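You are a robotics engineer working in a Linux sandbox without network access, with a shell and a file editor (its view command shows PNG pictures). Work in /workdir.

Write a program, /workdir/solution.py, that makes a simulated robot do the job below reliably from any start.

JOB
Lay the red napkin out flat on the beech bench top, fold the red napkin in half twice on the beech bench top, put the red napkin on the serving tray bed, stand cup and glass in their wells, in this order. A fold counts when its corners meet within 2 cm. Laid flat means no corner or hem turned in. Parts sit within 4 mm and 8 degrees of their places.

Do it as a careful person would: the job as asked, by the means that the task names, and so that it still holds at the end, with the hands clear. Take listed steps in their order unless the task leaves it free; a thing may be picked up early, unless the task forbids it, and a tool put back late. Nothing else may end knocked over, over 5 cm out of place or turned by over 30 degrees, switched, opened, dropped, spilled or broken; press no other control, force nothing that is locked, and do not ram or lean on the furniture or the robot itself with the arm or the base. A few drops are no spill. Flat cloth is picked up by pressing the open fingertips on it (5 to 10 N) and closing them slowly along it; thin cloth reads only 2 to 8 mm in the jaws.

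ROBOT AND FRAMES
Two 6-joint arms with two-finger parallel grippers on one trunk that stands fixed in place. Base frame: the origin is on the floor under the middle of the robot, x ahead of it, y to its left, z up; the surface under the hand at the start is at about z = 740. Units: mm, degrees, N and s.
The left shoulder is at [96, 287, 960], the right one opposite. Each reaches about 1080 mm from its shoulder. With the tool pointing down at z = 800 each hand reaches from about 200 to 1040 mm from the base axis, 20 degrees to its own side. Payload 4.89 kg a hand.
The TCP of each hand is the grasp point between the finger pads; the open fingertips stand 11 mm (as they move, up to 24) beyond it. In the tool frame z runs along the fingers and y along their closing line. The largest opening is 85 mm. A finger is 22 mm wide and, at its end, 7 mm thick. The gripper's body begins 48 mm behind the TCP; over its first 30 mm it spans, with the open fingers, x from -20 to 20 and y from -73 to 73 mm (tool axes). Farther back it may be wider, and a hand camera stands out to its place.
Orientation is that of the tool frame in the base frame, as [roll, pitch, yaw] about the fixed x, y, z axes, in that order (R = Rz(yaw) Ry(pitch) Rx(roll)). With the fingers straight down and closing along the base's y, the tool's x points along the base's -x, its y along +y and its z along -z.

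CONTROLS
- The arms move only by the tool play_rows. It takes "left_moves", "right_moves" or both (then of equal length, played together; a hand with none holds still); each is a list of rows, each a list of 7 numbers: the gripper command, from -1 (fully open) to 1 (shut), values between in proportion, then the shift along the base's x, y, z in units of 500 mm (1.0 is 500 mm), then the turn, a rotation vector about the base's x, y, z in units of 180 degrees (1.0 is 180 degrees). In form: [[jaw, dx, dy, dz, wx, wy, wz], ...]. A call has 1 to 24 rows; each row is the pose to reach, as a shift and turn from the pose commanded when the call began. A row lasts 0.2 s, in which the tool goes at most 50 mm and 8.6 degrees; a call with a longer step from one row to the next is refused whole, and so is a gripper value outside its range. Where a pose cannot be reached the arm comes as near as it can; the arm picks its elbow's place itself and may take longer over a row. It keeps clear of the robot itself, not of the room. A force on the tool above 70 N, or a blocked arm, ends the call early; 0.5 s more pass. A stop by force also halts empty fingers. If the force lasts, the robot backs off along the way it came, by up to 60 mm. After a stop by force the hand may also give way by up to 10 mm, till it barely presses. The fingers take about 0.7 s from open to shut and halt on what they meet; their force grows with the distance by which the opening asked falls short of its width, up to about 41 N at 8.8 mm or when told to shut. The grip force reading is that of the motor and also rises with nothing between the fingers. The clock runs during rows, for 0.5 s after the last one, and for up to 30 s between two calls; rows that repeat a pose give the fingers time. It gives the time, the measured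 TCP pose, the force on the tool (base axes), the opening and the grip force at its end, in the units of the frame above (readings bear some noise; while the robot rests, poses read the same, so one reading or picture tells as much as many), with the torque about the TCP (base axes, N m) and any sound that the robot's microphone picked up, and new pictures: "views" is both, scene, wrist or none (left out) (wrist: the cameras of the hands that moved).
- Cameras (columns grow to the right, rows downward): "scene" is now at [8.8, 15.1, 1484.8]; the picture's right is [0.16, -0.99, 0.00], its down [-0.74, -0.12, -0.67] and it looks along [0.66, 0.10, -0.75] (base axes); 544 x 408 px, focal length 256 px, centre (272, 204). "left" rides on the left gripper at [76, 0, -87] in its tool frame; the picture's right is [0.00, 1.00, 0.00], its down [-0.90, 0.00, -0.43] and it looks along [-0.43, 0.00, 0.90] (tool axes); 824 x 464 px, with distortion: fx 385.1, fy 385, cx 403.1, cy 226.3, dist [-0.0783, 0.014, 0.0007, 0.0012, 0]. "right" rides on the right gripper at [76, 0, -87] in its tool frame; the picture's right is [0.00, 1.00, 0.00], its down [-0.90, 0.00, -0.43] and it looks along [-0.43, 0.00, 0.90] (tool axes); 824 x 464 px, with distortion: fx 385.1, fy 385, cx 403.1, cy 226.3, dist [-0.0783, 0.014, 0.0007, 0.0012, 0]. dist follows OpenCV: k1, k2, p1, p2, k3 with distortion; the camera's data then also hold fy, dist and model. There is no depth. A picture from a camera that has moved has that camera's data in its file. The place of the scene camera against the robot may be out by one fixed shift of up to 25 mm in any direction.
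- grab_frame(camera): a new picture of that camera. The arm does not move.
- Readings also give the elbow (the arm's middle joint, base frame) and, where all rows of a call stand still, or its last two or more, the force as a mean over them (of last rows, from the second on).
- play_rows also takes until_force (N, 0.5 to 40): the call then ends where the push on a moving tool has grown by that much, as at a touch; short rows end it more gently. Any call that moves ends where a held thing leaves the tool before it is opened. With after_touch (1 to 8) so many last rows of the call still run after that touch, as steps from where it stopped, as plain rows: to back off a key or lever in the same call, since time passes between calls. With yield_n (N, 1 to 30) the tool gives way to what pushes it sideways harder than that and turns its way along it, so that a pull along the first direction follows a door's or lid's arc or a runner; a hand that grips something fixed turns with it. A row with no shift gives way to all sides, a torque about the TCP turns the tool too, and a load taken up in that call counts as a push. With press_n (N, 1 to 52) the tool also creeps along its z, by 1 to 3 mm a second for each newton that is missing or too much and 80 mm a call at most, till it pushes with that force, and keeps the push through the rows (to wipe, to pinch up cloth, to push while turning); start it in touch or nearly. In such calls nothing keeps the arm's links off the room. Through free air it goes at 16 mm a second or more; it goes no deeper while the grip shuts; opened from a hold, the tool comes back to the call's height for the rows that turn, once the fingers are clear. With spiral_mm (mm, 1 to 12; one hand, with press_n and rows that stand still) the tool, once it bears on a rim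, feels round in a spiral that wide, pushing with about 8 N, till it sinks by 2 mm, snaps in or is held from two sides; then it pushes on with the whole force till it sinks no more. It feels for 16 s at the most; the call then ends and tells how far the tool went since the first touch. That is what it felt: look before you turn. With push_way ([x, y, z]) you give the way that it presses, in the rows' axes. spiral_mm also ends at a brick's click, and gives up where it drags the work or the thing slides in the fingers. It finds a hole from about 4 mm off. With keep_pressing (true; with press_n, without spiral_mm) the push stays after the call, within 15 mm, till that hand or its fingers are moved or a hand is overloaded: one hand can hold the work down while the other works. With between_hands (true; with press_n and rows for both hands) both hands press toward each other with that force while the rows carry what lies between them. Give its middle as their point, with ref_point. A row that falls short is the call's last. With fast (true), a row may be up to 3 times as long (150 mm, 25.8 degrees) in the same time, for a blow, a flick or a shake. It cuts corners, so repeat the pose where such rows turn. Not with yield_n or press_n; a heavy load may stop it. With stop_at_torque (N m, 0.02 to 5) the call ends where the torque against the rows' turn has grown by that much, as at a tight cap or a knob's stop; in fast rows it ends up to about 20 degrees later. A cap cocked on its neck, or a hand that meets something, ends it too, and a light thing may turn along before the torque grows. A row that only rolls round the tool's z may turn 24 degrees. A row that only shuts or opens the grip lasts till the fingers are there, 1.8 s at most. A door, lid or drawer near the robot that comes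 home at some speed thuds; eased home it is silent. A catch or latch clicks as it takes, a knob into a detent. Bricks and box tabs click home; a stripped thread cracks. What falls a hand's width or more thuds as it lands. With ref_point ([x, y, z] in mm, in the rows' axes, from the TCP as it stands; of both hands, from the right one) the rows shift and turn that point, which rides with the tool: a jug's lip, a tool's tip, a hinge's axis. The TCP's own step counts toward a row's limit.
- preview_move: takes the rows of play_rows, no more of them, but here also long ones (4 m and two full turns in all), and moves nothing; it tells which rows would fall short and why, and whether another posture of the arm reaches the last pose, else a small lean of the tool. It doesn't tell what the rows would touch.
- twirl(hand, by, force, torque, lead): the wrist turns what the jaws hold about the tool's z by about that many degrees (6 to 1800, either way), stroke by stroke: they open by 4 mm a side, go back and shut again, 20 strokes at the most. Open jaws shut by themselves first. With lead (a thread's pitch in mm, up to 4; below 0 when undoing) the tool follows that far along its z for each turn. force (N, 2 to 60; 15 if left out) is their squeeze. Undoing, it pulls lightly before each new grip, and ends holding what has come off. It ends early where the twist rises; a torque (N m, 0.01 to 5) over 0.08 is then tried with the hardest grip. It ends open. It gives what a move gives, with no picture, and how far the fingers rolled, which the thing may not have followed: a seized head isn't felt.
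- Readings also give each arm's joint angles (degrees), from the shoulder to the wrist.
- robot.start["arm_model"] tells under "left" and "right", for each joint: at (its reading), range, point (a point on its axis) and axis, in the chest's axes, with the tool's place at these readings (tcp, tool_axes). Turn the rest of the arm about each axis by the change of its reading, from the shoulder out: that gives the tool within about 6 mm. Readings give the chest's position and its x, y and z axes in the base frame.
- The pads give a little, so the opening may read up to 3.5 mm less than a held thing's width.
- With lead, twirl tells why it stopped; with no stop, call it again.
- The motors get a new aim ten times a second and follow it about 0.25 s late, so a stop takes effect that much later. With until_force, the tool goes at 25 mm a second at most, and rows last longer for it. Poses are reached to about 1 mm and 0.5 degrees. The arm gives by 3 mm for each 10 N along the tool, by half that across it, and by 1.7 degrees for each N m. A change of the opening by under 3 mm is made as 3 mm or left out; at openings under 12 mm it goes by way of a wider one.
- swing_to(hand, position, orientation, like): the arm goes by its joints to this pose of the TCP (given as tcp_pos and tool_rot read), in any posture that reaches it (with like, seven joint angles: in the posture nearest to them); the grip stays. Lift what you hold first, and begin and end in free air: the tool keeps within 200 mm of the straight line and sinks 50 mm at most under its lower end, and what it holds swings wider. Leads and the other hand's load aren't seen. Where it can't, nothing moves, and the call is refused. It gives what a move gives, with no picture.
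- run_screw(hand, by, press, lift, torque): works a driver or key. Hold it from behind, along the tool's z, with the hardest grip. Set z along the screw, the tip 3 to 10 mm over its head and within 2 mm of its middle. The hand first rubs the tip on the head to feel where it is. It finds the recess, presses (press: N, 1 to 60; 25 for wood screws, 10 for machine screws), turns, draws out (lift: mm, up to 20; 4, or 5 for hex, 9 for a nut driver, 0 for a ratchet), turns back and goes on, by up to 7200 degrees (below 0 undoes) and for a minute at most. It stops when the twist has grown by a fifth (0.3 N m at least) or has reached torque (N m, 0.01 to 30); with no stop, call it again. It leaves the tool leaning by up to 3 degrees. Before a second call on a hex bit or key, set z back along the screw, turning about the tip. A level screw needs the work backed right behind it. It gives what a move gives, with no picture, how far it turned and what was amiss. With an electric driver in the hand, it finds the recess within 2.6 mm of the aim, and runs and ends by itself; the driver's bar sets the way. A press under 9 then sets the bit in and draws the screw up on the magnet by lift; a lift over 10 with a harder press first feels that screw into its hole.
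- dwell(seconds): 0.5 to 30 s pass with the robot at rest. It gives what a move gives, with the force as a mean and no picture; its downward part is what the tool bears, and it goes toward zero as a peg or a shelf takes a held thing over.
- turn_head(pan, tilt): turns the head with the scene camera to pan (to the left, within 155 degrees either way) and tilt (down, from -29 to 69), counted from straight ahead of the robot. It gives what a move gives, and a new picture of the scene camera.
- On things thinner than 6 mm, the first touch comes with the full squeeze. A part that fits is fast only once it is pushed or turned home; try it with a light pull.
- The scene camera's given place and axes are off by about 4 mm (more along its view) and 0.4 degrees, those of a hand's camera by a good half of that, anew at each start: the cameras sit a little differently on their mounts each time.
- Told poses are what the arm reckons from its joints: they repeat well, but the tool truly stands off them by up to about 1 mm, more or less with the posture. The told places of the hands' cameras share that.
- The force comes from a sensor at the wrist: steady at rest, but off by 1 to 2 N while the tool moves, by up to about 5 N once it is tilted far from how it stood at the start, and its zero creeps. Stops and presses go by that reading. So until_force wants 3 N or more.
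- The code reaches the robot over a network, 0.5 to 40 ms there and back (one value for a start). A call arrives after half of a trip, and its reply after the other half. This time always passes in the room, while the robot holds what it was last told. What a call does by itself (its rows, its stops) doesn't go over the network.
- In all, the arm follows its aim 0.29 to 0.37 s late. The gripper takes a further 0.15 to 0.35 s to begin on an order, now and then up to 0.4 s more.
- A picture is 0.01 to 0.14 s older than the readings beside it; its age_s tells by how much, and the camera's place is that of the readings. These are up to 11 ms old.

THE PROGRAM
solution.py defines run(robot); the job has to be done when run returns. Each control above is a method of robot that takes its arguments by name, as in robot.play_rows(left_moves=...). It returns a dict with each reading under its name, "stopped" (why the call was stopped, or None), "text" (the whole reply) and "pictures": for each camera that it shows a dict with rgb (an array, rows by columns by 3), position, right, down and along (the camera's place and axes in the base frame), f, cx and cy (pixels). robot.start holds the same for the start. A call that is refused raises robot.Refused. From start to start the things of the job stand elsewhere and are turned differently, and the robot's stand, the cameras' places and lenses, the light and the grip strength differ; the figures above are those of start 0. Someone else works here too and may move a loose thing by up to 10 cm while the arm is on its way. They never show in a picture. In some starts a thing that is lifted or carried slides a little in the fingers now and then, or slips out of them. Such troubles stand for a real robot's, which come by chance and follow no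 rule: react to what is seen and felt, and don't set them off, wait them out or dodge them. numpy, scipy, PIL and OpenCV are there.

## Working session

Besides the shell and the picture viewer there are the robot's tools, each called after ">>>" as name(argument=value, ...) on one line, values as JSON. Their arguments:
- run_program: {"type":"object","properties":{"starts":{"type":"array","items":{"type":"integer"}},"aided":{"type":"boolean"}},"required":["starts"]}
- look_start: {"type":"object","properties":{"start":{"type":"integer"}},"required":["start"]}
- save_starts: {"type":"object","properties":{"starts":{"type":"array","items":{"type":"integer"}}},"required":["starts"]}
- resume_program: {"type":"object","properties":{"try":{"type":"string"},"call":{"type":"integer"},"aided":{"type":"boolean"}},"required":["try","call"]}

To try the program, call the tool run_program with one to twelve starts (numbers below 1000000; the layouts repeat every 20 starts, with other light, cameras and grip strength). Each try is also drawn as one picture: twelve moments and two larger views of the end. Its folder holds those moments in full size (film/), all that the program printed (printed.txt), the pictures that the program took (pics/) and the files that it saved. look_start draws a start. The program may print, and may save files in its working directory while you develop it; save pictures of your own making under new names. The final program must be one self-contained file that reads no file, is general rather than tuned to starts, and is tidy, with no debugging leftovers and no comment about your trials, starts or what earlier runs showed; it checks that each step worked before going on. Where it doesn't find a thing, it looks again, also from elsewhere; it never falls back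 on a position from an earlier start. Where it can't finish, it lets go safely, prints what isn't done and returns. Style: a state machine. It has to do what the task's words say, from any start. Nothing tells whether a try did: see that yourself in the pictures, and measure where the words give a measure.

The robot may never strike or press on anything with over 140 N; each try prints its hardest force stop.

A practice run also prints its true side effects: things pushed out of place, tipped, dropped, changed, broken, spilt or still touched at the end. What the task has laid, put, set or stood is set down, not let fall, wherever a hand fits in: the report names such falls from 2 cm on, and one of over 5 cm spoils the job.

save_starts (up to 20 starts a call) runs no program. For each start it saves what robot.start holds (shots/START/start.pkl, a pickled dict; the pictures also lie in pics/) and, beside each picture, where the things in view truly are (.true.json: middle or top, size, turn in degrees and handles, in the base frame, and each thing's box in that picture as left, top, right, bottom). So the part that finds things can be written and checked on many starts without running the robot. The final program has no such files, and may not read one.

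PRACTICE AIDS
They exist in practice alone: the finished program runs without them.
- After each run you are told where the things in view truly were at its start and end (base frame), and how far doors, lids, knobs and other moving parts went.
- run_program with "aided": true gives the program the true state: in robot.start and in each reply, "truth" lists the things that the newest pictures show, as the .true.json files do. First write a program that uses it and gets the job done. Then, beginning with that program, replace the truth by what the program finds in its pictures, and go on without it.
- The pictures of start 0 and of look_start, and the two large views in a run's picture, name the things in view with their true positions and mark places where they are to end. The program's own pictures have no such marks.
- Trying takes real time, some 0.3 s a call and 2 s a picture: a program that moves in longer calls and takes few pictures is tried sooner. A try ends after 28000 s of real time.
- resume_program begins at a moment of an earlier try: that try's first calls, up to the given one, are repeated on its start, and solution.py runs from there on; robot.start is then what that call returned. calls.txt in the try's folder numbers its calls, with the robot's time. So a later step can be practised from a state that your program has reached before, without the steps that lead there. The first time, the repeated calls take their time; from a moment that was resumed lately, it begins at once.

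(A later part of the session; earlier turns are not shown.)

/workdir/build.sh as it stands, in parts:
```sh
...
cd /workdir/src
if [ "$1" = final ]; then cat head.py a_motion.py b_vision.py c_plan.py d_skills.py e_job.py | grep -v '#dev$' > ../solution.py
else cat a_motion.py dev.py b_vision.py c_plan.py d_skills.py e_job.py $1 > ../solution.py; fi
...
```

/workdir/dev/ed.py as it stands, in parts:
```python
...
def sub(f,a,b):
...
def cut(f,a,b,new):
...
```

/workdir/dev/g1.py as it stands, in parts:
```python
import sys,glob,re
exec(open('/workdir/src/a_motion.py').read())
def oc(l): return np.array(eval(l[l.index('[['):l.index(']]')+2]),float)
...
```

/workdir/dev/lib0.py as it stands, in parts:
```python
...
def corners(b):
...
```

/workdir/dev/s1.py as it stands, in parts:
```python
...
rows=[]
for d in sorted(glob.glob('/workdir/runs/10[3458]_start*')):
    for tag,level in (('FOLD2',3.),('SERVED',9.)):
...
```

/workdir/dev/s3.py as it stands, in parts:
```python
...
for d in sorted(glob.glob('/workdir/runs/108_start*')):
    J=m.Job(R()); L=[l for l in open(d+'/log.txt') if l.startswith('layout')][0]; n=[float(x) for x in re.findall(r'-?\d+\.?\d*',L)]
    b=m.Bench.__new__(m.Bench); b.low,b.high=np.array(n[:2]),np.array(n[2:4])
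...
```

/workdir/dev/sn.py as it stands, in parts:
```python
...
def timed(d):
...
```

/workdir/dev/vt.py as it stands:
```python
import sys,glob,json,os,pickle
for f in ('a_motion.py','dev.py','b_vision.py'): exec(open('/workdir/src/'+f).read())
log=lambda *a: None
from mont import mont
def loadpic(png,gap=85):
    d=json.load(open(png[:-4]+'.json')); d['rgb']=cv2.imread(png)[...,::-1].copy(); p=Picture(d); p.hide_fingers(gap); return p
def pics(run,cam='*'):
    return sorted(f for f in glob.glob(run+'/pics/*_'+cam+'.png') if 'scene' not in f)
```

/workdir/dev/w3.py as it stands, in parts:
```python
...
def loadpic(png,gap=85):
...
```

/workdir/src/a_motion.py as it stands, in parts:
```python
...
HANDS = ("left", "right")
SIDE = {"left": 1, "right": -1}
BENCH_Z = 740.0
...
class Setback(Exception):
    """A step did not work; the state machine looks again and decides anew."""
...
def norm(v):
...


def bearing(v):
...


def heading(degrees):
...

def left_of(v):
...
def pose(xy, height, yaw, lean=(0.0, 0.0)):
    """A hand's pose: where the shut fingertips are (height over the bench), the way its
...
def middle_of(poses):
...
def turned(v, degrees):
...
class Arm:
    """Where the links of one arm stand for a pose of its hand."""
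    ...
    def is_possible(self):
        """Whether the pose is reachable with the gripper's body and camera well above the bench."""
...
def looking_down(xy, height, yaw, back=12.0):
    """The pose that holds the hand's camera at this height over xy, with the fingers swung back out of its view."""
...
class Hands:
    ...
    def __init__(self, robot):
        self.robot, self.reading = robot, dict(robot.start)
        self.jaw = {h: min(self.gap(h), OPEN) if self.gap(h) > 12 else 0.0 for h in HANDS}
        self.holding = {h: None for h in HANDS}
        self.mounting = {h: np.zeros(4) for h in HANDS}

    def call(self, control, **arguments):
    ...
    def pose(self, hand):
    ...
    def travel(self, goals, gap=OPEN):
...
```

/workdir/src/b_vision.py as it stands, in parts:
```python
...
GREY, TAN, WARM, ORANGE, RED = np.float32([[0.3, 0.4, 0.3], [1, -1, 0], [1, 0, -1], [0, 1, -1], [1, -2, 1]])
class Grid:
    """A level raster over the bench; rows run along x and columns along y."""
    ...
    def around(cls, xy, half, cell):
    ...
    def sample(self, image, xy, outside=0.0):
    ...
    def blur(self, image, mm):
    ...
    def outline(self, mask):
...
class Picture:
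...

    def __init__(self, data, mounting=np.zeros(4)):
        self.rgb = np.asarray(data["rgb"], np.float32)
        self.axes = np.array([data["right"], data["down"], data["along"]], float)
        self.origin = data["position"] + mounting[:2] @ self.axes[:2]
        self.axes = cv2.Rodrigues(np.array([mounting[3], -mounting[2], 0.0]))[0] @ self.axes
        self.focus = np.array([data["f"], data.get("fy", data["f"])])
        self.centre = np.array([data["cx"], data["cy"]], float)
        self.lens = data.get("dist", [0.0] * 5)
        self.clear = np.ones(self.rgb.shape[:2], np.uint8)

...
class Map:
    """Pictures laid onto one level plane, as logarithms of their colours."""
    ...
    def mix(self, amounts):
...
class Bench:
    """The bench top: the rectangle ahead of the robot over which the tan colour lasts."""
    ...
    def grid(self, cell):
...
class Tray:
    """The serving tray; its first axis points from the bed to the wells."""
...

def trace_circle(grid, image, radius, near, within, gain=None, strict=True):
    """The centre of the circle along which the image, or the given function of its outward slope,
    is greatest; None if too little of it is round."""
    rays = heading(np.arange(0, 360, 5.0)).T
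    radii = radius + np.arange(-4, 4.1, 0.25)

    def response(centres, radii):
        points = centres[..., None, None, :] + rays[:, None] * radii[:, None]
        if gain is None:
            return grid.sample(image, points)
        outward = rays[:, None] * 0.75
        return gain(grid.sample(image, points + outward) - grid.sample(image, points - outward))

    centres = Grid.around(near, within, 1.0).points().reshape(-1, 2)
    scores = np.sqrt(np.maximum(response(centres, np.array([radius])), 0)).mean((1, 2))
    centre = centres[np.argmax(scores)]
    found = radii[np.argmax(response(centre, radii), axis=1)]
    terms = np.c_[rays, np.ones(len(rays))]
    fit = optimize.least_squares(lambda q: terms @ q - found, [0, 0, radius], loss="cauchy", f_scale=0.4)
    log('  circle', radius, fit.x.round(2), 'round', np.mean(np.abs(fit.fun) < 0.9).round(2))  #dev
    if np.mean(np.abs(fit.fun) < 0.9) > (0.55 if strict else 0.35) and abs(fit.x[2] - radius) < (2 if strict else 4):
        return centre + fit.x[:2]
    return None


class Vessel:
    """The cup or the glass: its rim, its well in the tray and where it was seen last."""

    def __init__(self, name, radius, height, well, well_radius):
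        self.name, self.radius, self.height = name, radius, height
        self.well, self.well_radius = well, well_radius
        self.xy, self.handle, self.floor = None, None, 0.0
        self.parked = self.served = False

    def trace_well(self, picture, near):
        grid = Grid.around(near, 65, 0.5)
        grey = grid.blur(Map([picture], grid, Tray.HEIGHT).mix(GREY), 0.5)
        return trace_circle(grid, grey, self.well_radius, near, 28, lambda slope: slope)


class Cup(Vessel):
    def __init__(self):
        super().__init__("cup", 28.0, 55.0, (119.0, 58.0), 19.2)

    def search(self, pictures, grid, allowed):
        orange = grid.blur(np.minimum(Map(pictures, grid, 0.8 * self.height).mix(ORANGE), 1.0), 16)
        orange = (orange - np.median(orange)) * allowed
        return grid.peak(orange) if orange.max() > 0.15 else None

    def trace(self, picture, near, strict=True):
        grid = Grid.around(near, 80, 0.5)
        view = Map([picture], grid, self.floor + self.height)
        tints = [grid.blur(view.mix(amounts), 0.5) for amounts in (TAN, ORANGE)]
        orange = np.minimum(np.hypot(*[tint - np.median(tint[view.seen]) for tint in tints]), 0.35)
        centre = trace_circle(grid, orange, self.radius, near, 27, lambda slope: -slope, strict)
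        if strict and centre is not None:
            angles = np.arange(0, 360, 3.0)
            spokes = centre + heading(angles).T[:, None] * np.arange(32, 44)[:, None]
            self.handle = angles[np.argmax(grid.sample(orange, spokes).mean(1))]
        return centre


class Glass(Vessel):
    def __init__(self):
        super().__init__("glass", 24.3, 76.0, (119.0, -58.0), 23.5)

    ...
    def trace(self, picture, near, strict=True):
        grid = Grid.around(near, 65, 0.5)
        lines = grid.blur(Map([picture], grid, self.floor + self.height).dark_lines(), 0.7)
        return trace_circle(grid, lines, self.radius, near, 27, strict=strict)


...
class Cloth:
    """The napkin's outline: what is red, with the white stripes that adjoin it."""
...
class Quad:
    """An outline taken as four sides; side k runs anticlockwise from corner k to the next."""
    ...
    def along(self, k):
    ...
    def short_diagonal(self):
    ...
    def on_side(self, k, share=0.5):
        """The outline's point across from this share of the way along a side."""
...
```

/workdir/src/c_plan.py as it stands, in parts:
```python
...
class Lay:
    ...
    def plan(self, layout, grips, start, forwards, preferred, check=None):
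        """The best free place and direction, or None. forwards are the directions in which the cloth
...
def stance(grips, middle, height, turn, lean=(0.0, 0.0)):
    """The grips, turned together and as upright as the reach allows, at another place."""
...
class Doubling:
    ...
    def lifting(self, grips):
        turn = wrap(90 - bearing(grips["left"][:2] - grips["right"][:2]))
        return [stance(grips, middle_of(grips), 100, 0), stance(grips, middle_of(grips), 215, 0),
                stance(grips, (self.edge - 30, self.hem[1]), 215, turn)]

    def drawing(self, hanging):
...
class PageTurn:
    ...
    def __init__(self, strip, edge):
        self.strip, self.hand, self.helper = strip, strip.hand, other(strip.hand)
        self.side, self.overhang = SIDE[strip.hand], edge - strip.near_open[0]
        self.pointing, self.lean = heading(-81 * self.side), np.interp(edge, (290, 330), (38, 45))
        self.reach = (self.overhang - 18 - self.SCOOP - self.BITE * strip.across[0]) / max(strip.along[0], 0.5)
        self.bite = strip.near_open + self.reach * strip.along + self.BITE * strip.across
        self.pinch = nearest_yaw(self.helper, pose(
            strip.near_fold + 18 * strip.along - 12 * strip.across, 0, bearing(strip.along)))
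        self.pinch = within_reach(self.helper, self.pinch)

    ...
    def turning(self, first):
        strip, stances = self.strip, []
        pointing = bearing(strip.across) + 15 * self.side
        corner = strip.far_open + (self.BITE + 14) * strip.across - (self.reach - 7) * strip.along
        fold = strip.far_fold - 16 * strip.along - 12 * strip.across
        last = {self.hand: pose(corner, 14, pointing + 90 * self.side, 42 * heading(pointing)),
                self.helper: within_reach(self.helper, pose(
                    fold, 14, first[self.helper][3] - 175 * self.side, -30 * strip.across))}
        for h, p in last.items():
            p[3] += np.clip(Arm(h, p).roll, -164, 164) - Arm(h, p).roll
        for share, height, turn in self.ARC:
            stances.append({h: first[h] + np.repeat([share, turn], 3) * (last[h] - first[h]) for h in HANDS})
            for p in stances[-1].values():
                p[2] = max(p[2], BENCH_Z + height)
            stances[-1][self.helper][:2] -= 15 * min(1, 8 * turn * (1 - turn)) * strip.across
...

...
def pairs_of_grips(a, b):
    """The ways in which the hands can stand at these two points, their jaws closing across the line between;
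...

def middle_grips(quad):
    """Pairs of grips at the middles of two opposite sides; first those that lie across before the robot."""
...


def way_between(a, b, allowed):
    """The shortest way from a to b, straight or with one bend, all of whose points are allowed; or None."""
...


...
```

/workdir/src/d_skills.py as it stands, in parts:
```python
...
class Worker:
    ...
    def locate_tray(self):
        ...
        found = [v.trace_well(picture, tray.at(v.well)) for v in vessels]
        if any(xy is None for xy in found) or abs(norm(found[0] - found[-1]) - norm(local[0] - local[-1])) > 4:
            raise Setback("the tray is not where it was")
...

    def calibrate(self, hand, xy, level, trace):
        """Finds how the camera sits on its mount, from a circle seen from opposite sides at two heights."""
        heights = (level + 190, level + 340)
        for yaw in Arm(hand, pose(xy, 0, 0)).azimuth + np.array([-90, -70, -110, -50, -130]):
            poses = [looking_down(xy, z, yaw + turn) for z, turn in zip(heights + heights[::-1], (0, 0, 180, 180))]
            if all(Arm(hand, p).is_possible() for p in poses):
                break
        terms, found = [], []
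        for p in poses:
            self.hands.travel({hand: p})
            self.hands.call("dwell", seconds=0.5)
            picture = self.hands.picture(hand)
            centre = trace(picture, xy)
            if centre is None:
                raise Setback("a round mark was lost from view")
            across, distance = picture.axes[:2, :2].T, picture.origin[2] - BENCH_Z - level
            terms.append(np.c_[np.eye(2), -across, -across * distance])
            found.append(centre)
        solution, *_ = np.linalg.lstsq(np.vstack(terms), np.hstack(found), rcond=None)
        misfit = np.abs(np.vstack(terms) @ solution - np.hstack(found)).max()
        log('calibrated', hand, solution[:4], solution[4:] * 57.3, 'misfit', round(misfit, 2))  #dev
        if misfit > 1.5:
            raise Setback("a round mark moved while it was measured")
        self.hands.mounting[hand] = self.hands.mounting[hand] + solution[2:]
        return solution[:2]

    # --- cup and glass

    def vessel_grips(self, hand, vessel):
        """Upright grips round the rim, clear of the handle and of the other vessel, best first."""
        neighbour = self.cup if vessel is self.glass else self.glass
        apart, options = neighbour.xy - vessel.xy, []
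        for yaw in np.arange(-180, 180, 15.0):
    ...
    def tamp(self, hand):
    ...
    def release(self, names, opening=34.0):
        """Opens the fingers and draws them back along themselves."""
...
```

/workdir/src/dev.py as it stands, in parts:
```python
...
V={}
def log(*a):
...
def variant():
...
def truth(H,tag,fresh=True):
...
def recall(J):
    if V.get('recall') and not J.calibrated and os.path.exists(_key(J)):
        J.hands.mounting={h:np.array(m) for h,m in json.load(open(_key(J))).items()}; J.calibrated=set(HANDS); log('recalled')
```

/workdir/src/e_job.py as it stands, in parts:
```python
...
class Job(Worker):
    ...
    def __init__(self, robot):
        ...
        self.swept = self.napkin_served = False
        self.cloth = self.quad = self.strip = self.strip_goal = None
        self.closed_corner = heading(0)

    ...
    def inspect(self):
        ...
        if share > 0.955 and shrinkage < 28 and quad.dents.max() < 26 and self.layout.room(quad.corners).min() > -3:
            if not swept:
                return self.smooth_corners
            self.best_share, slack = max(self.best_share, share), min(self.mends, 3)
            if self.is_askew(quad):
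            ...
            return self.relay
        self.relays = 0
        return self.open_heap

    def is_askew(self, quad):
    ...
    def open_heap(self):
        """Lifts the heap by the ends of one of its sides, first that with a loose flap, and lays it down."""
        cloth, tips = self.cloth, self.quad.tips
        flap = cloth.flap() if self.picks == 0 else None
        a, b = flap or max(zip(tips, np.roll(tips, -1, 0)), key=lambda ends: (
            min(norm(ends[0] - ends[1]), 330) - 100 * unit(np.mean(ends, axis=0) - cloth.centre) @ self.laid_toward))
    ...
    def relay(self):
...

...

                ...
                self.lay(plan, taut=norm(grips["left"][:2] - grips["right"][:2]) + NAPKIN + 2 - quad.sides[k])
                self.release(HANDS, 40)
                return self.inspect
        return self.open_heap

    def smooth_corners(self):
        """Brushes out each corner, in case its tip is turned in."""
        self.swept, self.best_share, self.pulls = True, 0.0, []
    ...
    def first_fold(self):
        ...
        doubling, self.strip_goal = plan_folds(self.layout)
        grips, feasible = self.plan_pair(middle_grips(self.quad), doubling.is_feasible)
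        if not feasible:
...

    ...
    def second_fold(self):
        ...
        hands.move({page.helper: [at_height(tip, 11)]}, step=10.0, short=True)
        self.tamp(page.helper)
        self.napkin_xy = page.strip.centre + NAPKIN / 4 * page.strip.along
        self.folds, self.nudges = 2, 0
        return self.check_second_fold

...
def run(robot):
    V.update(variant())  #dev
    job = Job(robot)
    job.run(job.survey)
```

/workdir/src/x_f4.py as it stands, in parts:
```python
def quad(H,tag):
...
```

```bash
cd /workdir/dev; cat > g2.py <<'EOF'
from sn import *
for s in (3000,3001,3002,3003,3004,3005,3007,3008,3009,3010,3011):
    d=f'/workdir/runs/109_start{s}'; T=timed(d)
    b=Bench([loadpic(f) for f in sorted(glob.glob(d+'/pics/*.png'))[3:7]])
    st=[(float(l.split()[0]),l.split()[2]) for l in open(d+'/printed.txt') if ' s: ' in l]
    out=str(s)
    for i,(t,n) in enumerate(st[:-1]):
        t1,n1=st[i+1]
        if (n=='inspect' and n1 in('smooth_corners','square_up','first_fold','relay')) or n in('check_first_fold','check_second_fold','check_served'):
            P=[loadpic(f) for tt,f in T if t+0.5<tt<=(t1+0.6 if n!='check_first_fold' else min(t1+0.6,t+7)) and 'scene' not in f][:2]
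            try:
                cl=Cloth(P,b,b.grid(3.)); cl=Cloth(P,b,Grid(cl.outline.min(0)-60,cl.outline.max(0)+60,1.0),2. if n=='inspect' else 3.); q=Quad(cl)
            except Exception as e: out+=' ?'; continue
            if n=='inspect':
                v=q.corners[0]-q.corners[2]; dd=(q.diagonals[0]-q.diagonals[1])*np.sign(v[0]*v[1])
                if cl.area/350**2>0.9: out+=' [%.3f d%+.0f]%s'%(cl.area/350**2,dd,n1[:3])
            else: out+=' %s%s'%(n[6:9],np.round(sorted(cv2.minAreaRect(np.float32(cl.outline))[1])).astype(int).tolist())
    print(out)
EOF
python3 g2.py; for s in 2003 2004 2005 2006 2007 2008 2012 2015 2016 2018; do grep -m1 'fold1 len' ../runs/108_start$s/log.txt | cut -c1-80; done
```

```text
3000 [1.008 d+11]smo [1.016 d+16]squ [1.029 d-3]fir fir[187, 371] fir[187, 361] sec[186, 186] ser[178, 182]
3001 [1.009 d+23]smo [1.014 d+20]squ [1.015 d-7]fir fir[187, 372] fir[187, 371] sec[189, 204] [1.007 d+2]smo [1.018 d+2]fir fir[191, 371] fir[191, 371]
3002 [0.967 d+22]smo [0.972 d+17]squ [0.968 d-15]rel [0.962 d-2]smo [0.974 d-4]rel [0.962 d-9]smo [0.978 d-1]fir fir[181, 364] fir[181, 357] sec[175, 183] ser[178, 183]
3003 [1.002 d+7]smo [1.008 d+11]squ [1.015 d-4]fir fir[185, 367] fir[185, 359] sec[185, 189] sec[183, 193] ser[180, 195]
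3004 [0.982 d+20]smo [0.990 d+12]squ [1.011 d-6]fir fir[185, 365] fir[187, 353] sec[182, 184] ser[178, 186]
3005 [0.991 d+8]smo [1.003 d+16]squ [1.026 d-9]fir fir[185, 366] fir[185, 358] sec[174, 184] ser[179, 181]
3007 [0.990 d+24]smo [0.996 d+26]squ [0.983 d-16]fir fir[181, 366] fir[181, 356] sec[182, 182] ser[180, 182]
3008 [0.970 d+8]smo [0.983 d+24]squ [0.962 d-21]squ [0.983 d+24]squ [0.954 d-24]rel [0.958 d-3]smo [0.969 d-1]rel [0.973 d-7]smo [0.987 d+4]fir fir[183, 365] fir[182, 305] sec[183, 183] sec[183, 185] ser[177, 178]
3009 [0.990 d+23]smo [0.996 d+28]squ [1.001 d-9]fir fir[185, 367] fir[186, 358] sec[182, 184] sec[184, 186] ser[180, 181]
3010 [1.001 d+9]smo [1.009 d+15]squ [1.014 d-7]fir fir[187, 370] fir[187, 361] sec[181, 185] ser[180, 182]
3011 [0.991 d+27]smo [1.007 d+35]squ [0.969 d-2]rel [0.979 d+2]smo [0.995 d-4]fir fir[188, 367] fir[184, 297] sec[190, 193] sec[190, 193] ser[182, 187]
fold1 lengths [367.4 359.7] widths [181.2 183. ] skew 12.5 share 0.519 blunt [6.
fold1 lengths [359.2 359.5] widths [178.  178.4] skew 10.8 share 0.508 blunt [2.
fold1 lengths [360.7 358.4] widths [178.5 179.2] skew 10.9 share 0.512 blunt [6.
fold1 lengths [373.6 362. ] widths [179.  180.5] skew 7.0 share 0.53 blunt [8.4 
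fold1 lengths [358.4 358. ] widths [178.  178.4] skew 10.7 share 0.505 blunt [2.
fold1 lengths [366.  358.7] widths [175.6 180.8] skew 6.9 share 0.515 blunt [3.1
fold1 lengths [362.7 359.3] widths [178.6 179.8] skew -11.7 share 0.51 blunt [6.
fold1 lengths [362.8 361.8] widths [179.  180.7] skew 11.6 share 0.52 blunt [2.4
fold1 lengths [359.3 361.3] widths [178.4 179.6] skew 10.9 share 0.513 blunt [5.
fold1 lengths [363.3 361. ] widths [180.7 179.9] skew -11.2 share 0.52 blunt [6.
```

```bash
cd /workdir/dev; cat > e4.py <<'EOF'
from ed import *
# camera scale
cut('b_vision.py','def trace_circle(','class Cup(Vessel)','''class Vessel:
    """The cup or the glass: its rim, its well in the tray and where it was seen last."""

    def __init__(self, name, radius, height, well, well_radius):
        self.name, self.radius, self.height = name, radius, height
        self.well, self.well_radius = well, well_radius
        self.xy, self.handle, self.floor = None, None, 0.0
        self.parked = self.served = False
        self.scale = 1.0        # how large the circle traced last appeared, against its true size

    def trace_circle(self, grid, image, radius, near, gain=None, strict=True):
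        """The centre of the circle along which the image, or the given function of its outward slope,
        is greatest; None if too little of it is round."""
        rays = heading(np.arange(0, 360, 5.0)).T
        radii = radius + np.arange(-4, 4.1, 0.25)

        def response(centres, radii):
            points = centres[..., None, None, :] + rays[:, None] * radii[:, None]
            if gain is None:
                return grid.sample(image, points)
            outward = rays[:, None] * 0.75
            return gain(grid.sample(image, points + outward) - grid.sample(image, points - outward))

        centres = Grid.around(near, 28, 1.0).points().reshape(-1, 2)
        scores = np.sqrt(np.maximum(response(centres, np.array([radius])), 0)).mean((1, 2))
        centre = centres[np.argmax(scores)]
        found = radii[np.argmax(response(centre, radii), axis=1)]
        terms = np.c_[rays, np.ones(len(rays))]
        fit = optimize.least_squares(lambda q: terms @ q - found, [0, 0, radius], loss="cauchy", f_scale=0.4)
        log('  circle', radius, fit.x.round(2), 'round', np.mean(np.abs(fit.fun) < 0.9).round(2))  #dev
        self.scale = fit.x[2] / radius
        least_round, tolerance = (0.55, 2.5) if strict else (0.35, 4.0)
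        if np.mean(np.abs(fit.fun) < 0.9) > least_round and abs(fit.x[2] - radius) < tolerance:
            return centre + fit.x[:2]
        return None

    def trace_well(self, picture, near):
        grid = Grid.around(near, 65, 0.5)
        grey = grid.blur(Map([picture], grid, Tray.HEIGHT).mix(GREY), 0.5)
        return self.trace_circle(grid, grey, self.well_radius, near, lambda slope: slope)


''')
sub('b_vision.py','trace_circle(grid, orange, self.radius, near, 27, ','self.trace_circle(grid, orange, self.radius, near, ')
sub('b_vision.py','return trace_circle(grid, lines, self.radius, near, 27, strict','return self.trace_circle(grid, lines, self.radius, near, strict')
sub('b_vision.py','"glass", 24.3,','"glass", 24.6,')
sub('b_vision.py','''    def __init__(self, data, mounting=np.zeros(4)):''','''    def __init__(self, data, mounting=np.zeros(5)):''')
sub('b_vision.py','''data["position"] + mounting[:2] @ self.axes[:2]
        self.axes = cv2.Rodrigues(np.array([mounting[3], -mounting[2], 0.0]))''','''data["position"] + mounting[:3] @ self.axes
        self.axes = cv2.Rodrigues(np.array([mounting[4], -mounting[3], 0.0]))''')
sub('a_motion.py','''self.mounting = {h: np.zeros(4) for h in HANDS}''','''self.mounting = {h: np.zeros(5) for h in HANDS}     # each camera's three shifts and two tilts''')
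cut('d_skills.py','    def calibrate(self','    # --- cup and glass','''    def calibrate(self, hand, xy, level, trace):
        """Finds how the camera sits on its mount, from the glass's rim or well seen from opposite sides at two
        heights. The circle's size tells the shift along the view, and its places tell the rest."""
        heights = (level + 190, level + 340)
        for yaw in Arm(hand, pose(xy, 0, 0)).azimuth + np.array([-90, -70, -110, -50, -130]):
            poses = [looking_down(xy, z, yaw + turn) for z, turn in zip(heights + heights[::-1], (0, 0, 180, 180))]
            if all(Arm(hand, p).is_possible() for p in poses):
                break
        terms, found, shifts, views = [], [], [], []
        for p in poses:
            self.hands.travel({hand: p})
            self.hands.call("dwell", seconds=0.5)
            picture = self.hands.picture(hand)
            centre = trace(picture, xy)
            if centre is None:
                raise Setback("a round mark was lost from view")
            across, distance = picture.axes[:2, :2].T, picture.origin[2] - BENCH_Z - level
            terms.append(np.c_[np.eye(2), -across, -across * distance])
            shifts.append(distance * (1 / self.glass.scale - 1) / picture.axes[2, 2])
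            found.append(centre)
            views.append(picture.axes[2, :2])
        shift = (shifts[0] + shifts[-1]) / 2
        found = np.hstack(found) + shift * np.hstack(views)
        solution, *_ = np.linalg.lstsq(np.vstack(terms), found, rcond=None)
        misfit = np.abs(np.vstack(terms) @ solution - found).max()
        log('calibrated', hand, solution[:4], solution[4:] * 57.3, 'shift', round(shift, 1), 'misfit', round(misfit, 2))  #dev
        if misfit > 1.5:
            raise Setback("a round mark moved while it was measured")
        self.hands.mounting[hand] = self.hands.mounting[hand] + np.insert(solution[2:], 2, shift)
        return solution[:2]

''')
sub('d_skills.py','norm(local[0] - local[-1])) > 4:','norm(local[0] - local[-1])) > 10:')
sub('dev.py','{h:np.array(m) for h,m in','{h:(np.array(m) if len(m)==5 else np.insert(m,2,0.)) for h,m in')
# fold direction
cut('c_plan.py','def middle_grips(','def way_between','''def middle_grips(quad, bias, hand):
    """Pairs of grips at the middles of two opposite sides. The weave gives along the diagonal bias, which shifts
    the upper layer of the first fold to one end. The pairs that shift it to the end that this hand takes
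    come first, since the second fold draws that layer back by as much."""
    options = []
    for k in np.argsort([-SIDE[hand] * (bias @ quad.along(k)) * (bias @ left_of(quad.along(k))) for k in (0, 1)]):
        options += pairs_of_grips(*[quad.on_side(side) + 14 * left_of(quad.along(side)) for side in (k, k + 2)])[:8]
    return options


''')
sub('c_plan.py','''        return [stance(grips, middle_of(grips), 100, 0), stance(grips, middle_of(grips), 215, 0),
                stance(grips, (self.edge - 30, self.hem[1]), 215, turn)]
''','''        middle, goal = middle_of(grips), (self.edge - 30, self.hem[1])
        shares = np.linspace(0, 1, 2 + int(abs(turn) / 20))
        return [stance(grips, middle, 100, 0)] + [
            stance(grips, middle + share * (goal - middle), 215, share * turn) for share in shares]
''')
sub('e_job.py','middle_grips(self.quad), doubling.is_feasible)','middle_grips(self.quad, self.bias, self.strip_goal.hand), doubling.is_feasible)')
sub('e_job.py','''            self.best_share, slack =''','''            if self.bias is None:
                self.bias = left_of(quad.short_diagonal())
            self.best_share, slack =''')
sub('e_job.py','''        self.relays = 0
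        return self.open_heap
''','''        return self.open_heap
''')
sub('e_job.py','''        cloth, tips = self.cloth, self.quad.tips
''','''        cloth, tips = self.cloth, self.quad.tips
        self.relays, self.bias = 0, None
''')
sub('e_job.py','''                self.release(HANDS, 40)
                return self.inspect
        return self.open_heap
''','''                self.release(HANDS, 40)
                if self.bias is not None:
                    self.bias = turned(self.bias, bearing(plan.forward) - bearing(quad.along(k)) + 90)
                return self.inspect
        return self.open_heap
''')
sub('e_job.py','self.strip_goal = None','self.strip_goal = self.bias = None')
sub('e_job.py','''            if not swept:
                return self.smooth''','''            if V.get('nosweep') and not swept: swept = True; self.best_share, self.pulls = 0.99, []  #dev
            if not swept:
                return self.smooth''')
sub('c_plan.py','(self.BITE + 14) * strip.across - (self.reach - 7)','(self.BITE + 12) * strip.across - (self.reach - 6)')
sub('e_job.py','''        self.tamp(page.helper)
''','''        self.tamp(page.helper)
        truth(hands, 'FOLD2')  #dev
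''')
sub('e_job.py','''    V.update(variant())  #dev
''','''    V.update(variant())  #dev
    for k in ('ARC', 'DEPTH', 'OVERHANG', 'SCOOP'): setattr(PageTurn, k, V.get(k, getattr(PageTurn, k)))  #dev
''')
EOF
python3 e4.py; cd ..; ./build.sh; cd dev; cat q.py; cat t14r.py | head -30; ls mounts | wc -l; cat > g3.py <<'EOF'
import sys,glob,re
exec(open('/workdir/src/a_motion.py').read())
def oc(l): return np.array(eval(l[l.index('[['):l.index(']]')+2]),float)
for d in sorted(glob.glob('/workdir/runs/10[3458]_start*')):
    L=open(d+'/log.txt').read().split('\n'); edge=[float(re.findall(r'-?\d+\.?\d*',l)[0]) for l in L if l.startswith('layout')][:1]
    for i,l in enumerate(L):
        if l.startswith('T flat'): flat=oc(l)
        if l.startswith('T FOLD1'): f1=oc(l); oh=L[i-1].split('overhang')[1].split()[0]
        if l.startswith('T corner'):
            c=oc(l); near=np.argsort(f1[:,0])[:2]; top,bot=sorted(near,key=lambda k:flat[k,0]); v=flat[0]-flat[2]
            side='R' if f1[near[0],1]>f1[:,1].mean() else 'L'
            print(d[14:],side,'+' if v[0]*v[1]>0 else '-','oh',oh,'top',(f1[top]-[edge[0],0,740])[[0,2]],'bot',(f1[bot]-[edge[0],0,740])[[0,2]],'gripped',c[top,2]-740,c[bot,2]-740,'apart %.0f'%norm(c[top]-c[bot]))
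EOF
python3 g3.py
```

```text
import os,json,shutil
def queue(vs):
    shutil.rmtree('/workdir/dev/q',ignore_errors=True); os.makedirs('/workdir/dev/q'); os.chmod('/workdir/dev/q',0o777)
    for i,v in enumerate(vs): json.dump(v,open(f'/workdir/dev/q/{i:03d}.todo','w'))
from t4 import *
V.update(face="right")
for s in (map(int,sys.argv[1:]) if sys.argv[1:] else range(20)):
    t0=time.time(); L,th=layout_of(s); Arm.walls=L.bench.high
    d,g=plan_folds(L); c=(g.centre+(g.far_open+g.far_fold)/2)/2; f=unit(g.across-g.along)
    pg=PageTurn(g,L.bench.low[0]); last=pg.turning(pg.held())[-1]; pin=pg.pin(last)
    gr,w=plan_tow(L,c+92*f,c,130); out=[s,g.hand,'hem',d.hem,'open',g.near_open,'tray',round(L.tray.distance(g.far_open)),'pinclear',round(clearance(**{**last,pg.helper:pin})),'lean',round(norm(last[pg.helper][4:]))]
    if gr is None:
        p,t=tow_start(L,c,bearing(f)); out+=['pre',(p-c).round(),round(wrap(t-bearing(f)))]; gr,w=plan_tow(L,p+100*heading(t),p,130)
    print(*out,'turn',round(w[-1][3]-gr[3]),round(np.abs(np.diff([p[3] for p in w])).sum()),'len',round(np.linalg.norm(np.diff(np.array(w)[:,:2],axis=0),axis=1).sum()),'lean',round(max(norm(p[4:]) for p in w)),'cpu',round(time.time()-t0,1))
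17
103_start2005 R + oh 52 top [-34.   1.] bot [-41.  -1.] gripped 26.0 23.0 apart 11
103_start2009 R + oh 52 top [-36.   1.] bot [-36. -21.] gripped 30.0 26.0 apart 12
103_start2011 L + oh 51 top [-26. -37.] bot [-25. -28.] gripped 16.0 12.0 apart 10
103_start2013 R + oh 51 top [-32. -10.] bot [-31. -28.] gripped 28.0 22.0 apart 14
104_start2000 R + oh 50 top [-35. -12.] bot [-39. -21.] gripped 29.0 26.0 apart 10
104_start2001 R + oh 51 top [-31. -11.] bot [-38. -12.] gripped 32.0 28.0 apart 11
104_start2002 R + oh 52 top [-29. -15.] bot [-34. -23.] gripped 29.0 25.0 apart 9
104_start2003 R + oh 50 top [-30.  -3.] bot [-36. -12.] gripped 26.0 24.0 apart 10
104_start2005 R + oh 51 top [-42. -22.] bot [-29. -39.] gripped 31.0 11.0 apart 27
104_start2006 R + oh 50 top [-37.  -8.] bot [-34. -26.] gripped 32.0 28.0 apart 14
104_start2007 R + oh 51 top [-42.  -3.] bot [-34. -31.] gripped 32.0 27.0 apart 12
104_start2008 L + oh 51 top [-26. -42.] bot [-22. -42.] gripped -10.0 10.0 apart 31
104_start2009 R + oh 51 top [-35. -14.] bot [-37. -24.] gripped 28.0 24.0 apart 11
104_start2011 L + oh 51 top [-30. -35.] bot [-19. -33.] gripped 30.0 13.0 apart 30
105_start2001 R + oh 50 top [-35.  -5.] bot [-37. -17.] gripped 26.0 24.0 apart 9
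105_start2002 R + oh 52 top [-33.  -2.] bot [-37. -21.] gripped 23.0 21.0 apart 13
105_start2003 R + oh 50 top [-31.  -7.] bot [-34. -21.] gripped 29.0 26.0 apart 13
105_start2009 R + oh 52 top [-35.  -3.] bot [-36. -22.] gripped 30.0 27.0 apart 11
105_start2011 L + oh 65 top [-28. -49.] bot [-11. -45.] gripped 22.0 -38.0 apart 68
105_start2013 R + oh 51 top [-35.  -2.] bot [-37. -17.] gripped 30.0 27.0 apart 10
105_start2018 L + oh 59 top [-25. -43.] bot [-23. -36.] gripped 27.0 6.0 apart 31
108_start2003 R + oh 48 top [-31. -10.] bot [-33. -18.] gripped 29.0 26.0 apart 9
108_start2004 R + oh 49 top [-36. -16.] bot [-38. -18.] gripped 30.0 27.0 apart 7
108_start2005 R + oh 48 top [-37. -12.] bot [-39. -15.] gripped 26.0 23.0 apart 6
108_start2006 R - oh 49 top [-39.  -7.] bot [-35.  -9.] gripped 28.0 29.0 apart 6
108_start2007 R + oh 48 top [-37. -20.] bot [-34. -28.] gripped 28.0 25.0 apart 7
108_start2008 L - oh 50 top [-35. -17.] bot [-38. -21.] gripped 36.0 28.0 apart 13
108_start2012 L + oh 50 top [-32. -30.] bot [-25. -37.] gripped 31.0 13.0 apart 27
108_start2015 R + oh 48 top [-37. -10.] bot [-36. -15.] gripped 32.0 28.0 apart 6
108_start2016 R + oh 47 top [-34. -20.] bot [-34. -25.] gripped 30.0 27.0 apart 6
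108_start2018 L + oh 50 top [-29. -32.] bot [-25. -37.] gripped 30.0 11.0 apart 29
```

```bash
cd /workdir; wc -l src/*.py; cat dev/t14r.py; cat dev/w3.py; cat dev/t4.py | head -60
```

```text
   353 src/a_motion.py
   435 src/b_vision.py
   409 src/c_plan.py
   386 src/d_skills.py
    34 src/dev.py
   500 src/e_job.py
    13 src/head.py
    52 src/x_base.py
    21 src/x_c1.py
    34 src/x_common.py
     5 src/x_e1.py
    27 src/x_e2.py
     6 src/x_e3.py
    13 src/x_e4.py
     8 src/x_e5.py
    12 src/x_e6.py
    17 src/x_f1.py
    11 src/x_f2.py
     8 src/x_f3.py
    19 src/x_f4.py
     4 src/x_f5.py
    18 src/x_f6.py
    17 src/x_g1.py
    16 src/x_g2.py
    15 src/x_g3.py
    10 src/x_go.py
    44 src/x_h.py
    17 src/x_i1.py
    42 src/x_k.py
     2 src/x_k1.py
     2 src/x_k2.py
    36 src/x_m1.py
    39 src/x_n.py
    36 src/x_o.py
    15 src/x_p1.py
    15 src/x_p2.py
    21 src/x_pv.py
    54 src/x_q.py
    58 src/x_r.py
     8 src/x_rs.py
    67 src/x_s.py
    21 src/x_s1.py
    17 src/x_sq.py
    46 src/x_t.py
    26 src/x_u.py
    35 src/x_v.py
    45 src/x_w.py
    20 src/x_y.py
    51 src/x_z.py
    21 src/x_z1.py
  3181 total
from t4 import *
V.update(face="right")
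for s in (map(int,sys.argv[1:]) if sys.argv[1:] else range(20)):
    t0=time.time(); L,th=layout_of(s); Arm.walls=L.bench.high
    d,g=plan_folds(L); c=(g.centre+(g.far_open+g.far_fold)/2)/2; f=unit(g.across-g.along)
    pg=PageTurn(g,L.bench.low[0]); last=pg.turning(pg.held())[-1]; pin=pg.pin(last)
    gr,w=plan_tow(L,c+92*f,c,130); out=[s,g.hand,'hem',d.hem,'open',g.near_open,'tray',round(L.tray.distance(g.far_open)),'pinclear',round(clearance(**{**last,pg.helper:pin})),'lean',round(norm(last[pg.helper][4:]))]
    if gr is None:
        p,t=tow_start(L,c,bearing(f)); out+=['pre',(p-c).round(),round(wrap(t-bearing(f)))]; gr,w=plan_tow(L,p+100*heading(t),p,130)
    print(*out,'turn',round(w[-1][3]-gr[3]),round(np.abs(np.diff([p[3] for p in w])).sum()),'len',round(np.linalg.norm(np.diff(np.array(w)[:,:2],axis=0),axis=1).sum()),'lean',round(max(norm(p[4:]) for p in w)),'cpu',round(time.time()-t0,1))
import sys,glob,json,os
for f in ('a_motion.py','dev.py','b_vision.py'): exec(open('/workdir/src/'+f).read())
R=[]
def log(*a):
    if a[0]=='  circle': R.append(a[2])
def loadpic(png,gap=85):
    d=json.load(open(png[:-4]+'.json')); d['rgb']=cv2.imread(png)[...,::-1].copy(); p=Picture(d); p.hide_fingers(gap); return p
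s=open('w2.py').read(); exec(s[s.index('TR={'):s.index('src=')]); exec(s[s.index('for s,(x,y,yaw) in TR'):])
from vt import *
import vt,time
exec(open('/workdir/src/c_plan.py').read())
def layout_of(s):
    th={}
    for g in glob.glob(f'/workdir/shots/{s}/pics/*.true.json'):
        t=json.load(open(g)); t=t['things'] if isinstance(t,dict) else t
        for x in t: th[x['name']]=x
    b=Bench.__new__(Bench); bt=np.array(th['beech bench top']['top'][:2]); b.low=bt-[395,595]; b.high=bt+[395,595]
    return Layout(b,Tray(th['serving tray']['centre'][:2],th['serving tray']['yaw']+90),[]),th
def desc(pl):
    if pl is None: return 'NONE'
    return f"c{pl.centre.astype(int).tolist()} d{bearing(pl.forward):.0f} lean{max(norm(p[4:]) for w in pl.laying.values() for p in w):.0f}"
def fw(g): a=bearing(g['left'][:2]-g['right'][:2]); return [a+90,a-90]
if __name__=='__main__':
  for s in range(20):
    t0=time.time(); L,th=layout_of(s); W=L.workplace(); out=[s,W.astype(int)]
    def best(a,b,lay,pref,forwards=None,check=None):
        for g in pairs_of_grips(a,b):
            pl=lay.plan(L,g,g,forwards or fw(g),pref,check)
            if pl: return pl,g
        return None,None
    pl,g=best(W+[-163,159],W+[-163,-159],FROM_A_HEM,[180,0],[180]); out+=['| hem near',desc(pl)]
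    pl,g=best(W+[163,159],W+[163,-159],FROM_A_HEM,[180,0],[0]); out+=['far',desc(pl)]
    def f2pts(c,d): return c+d*70,c-d*47
    chk=lambda c,d,e: len(pairs_of_grips(*f2pts(c,d)))>0
    pl,g=best(W+[161,0],W-[161,0],FIRST_FOLD,[90],None,chk); out+=['| f1',desc(pl)]
    if pl:
        c,d=pl.centre,pl.forward
        p2,g=best(*f2pts(c,d),SECOND_FOLD,[0,180]); out+=['| f2',desc(p2), round(clearance(*g.values())) if g else None]
    print(*out,round(time.time()-t0,1),flush=True)
```

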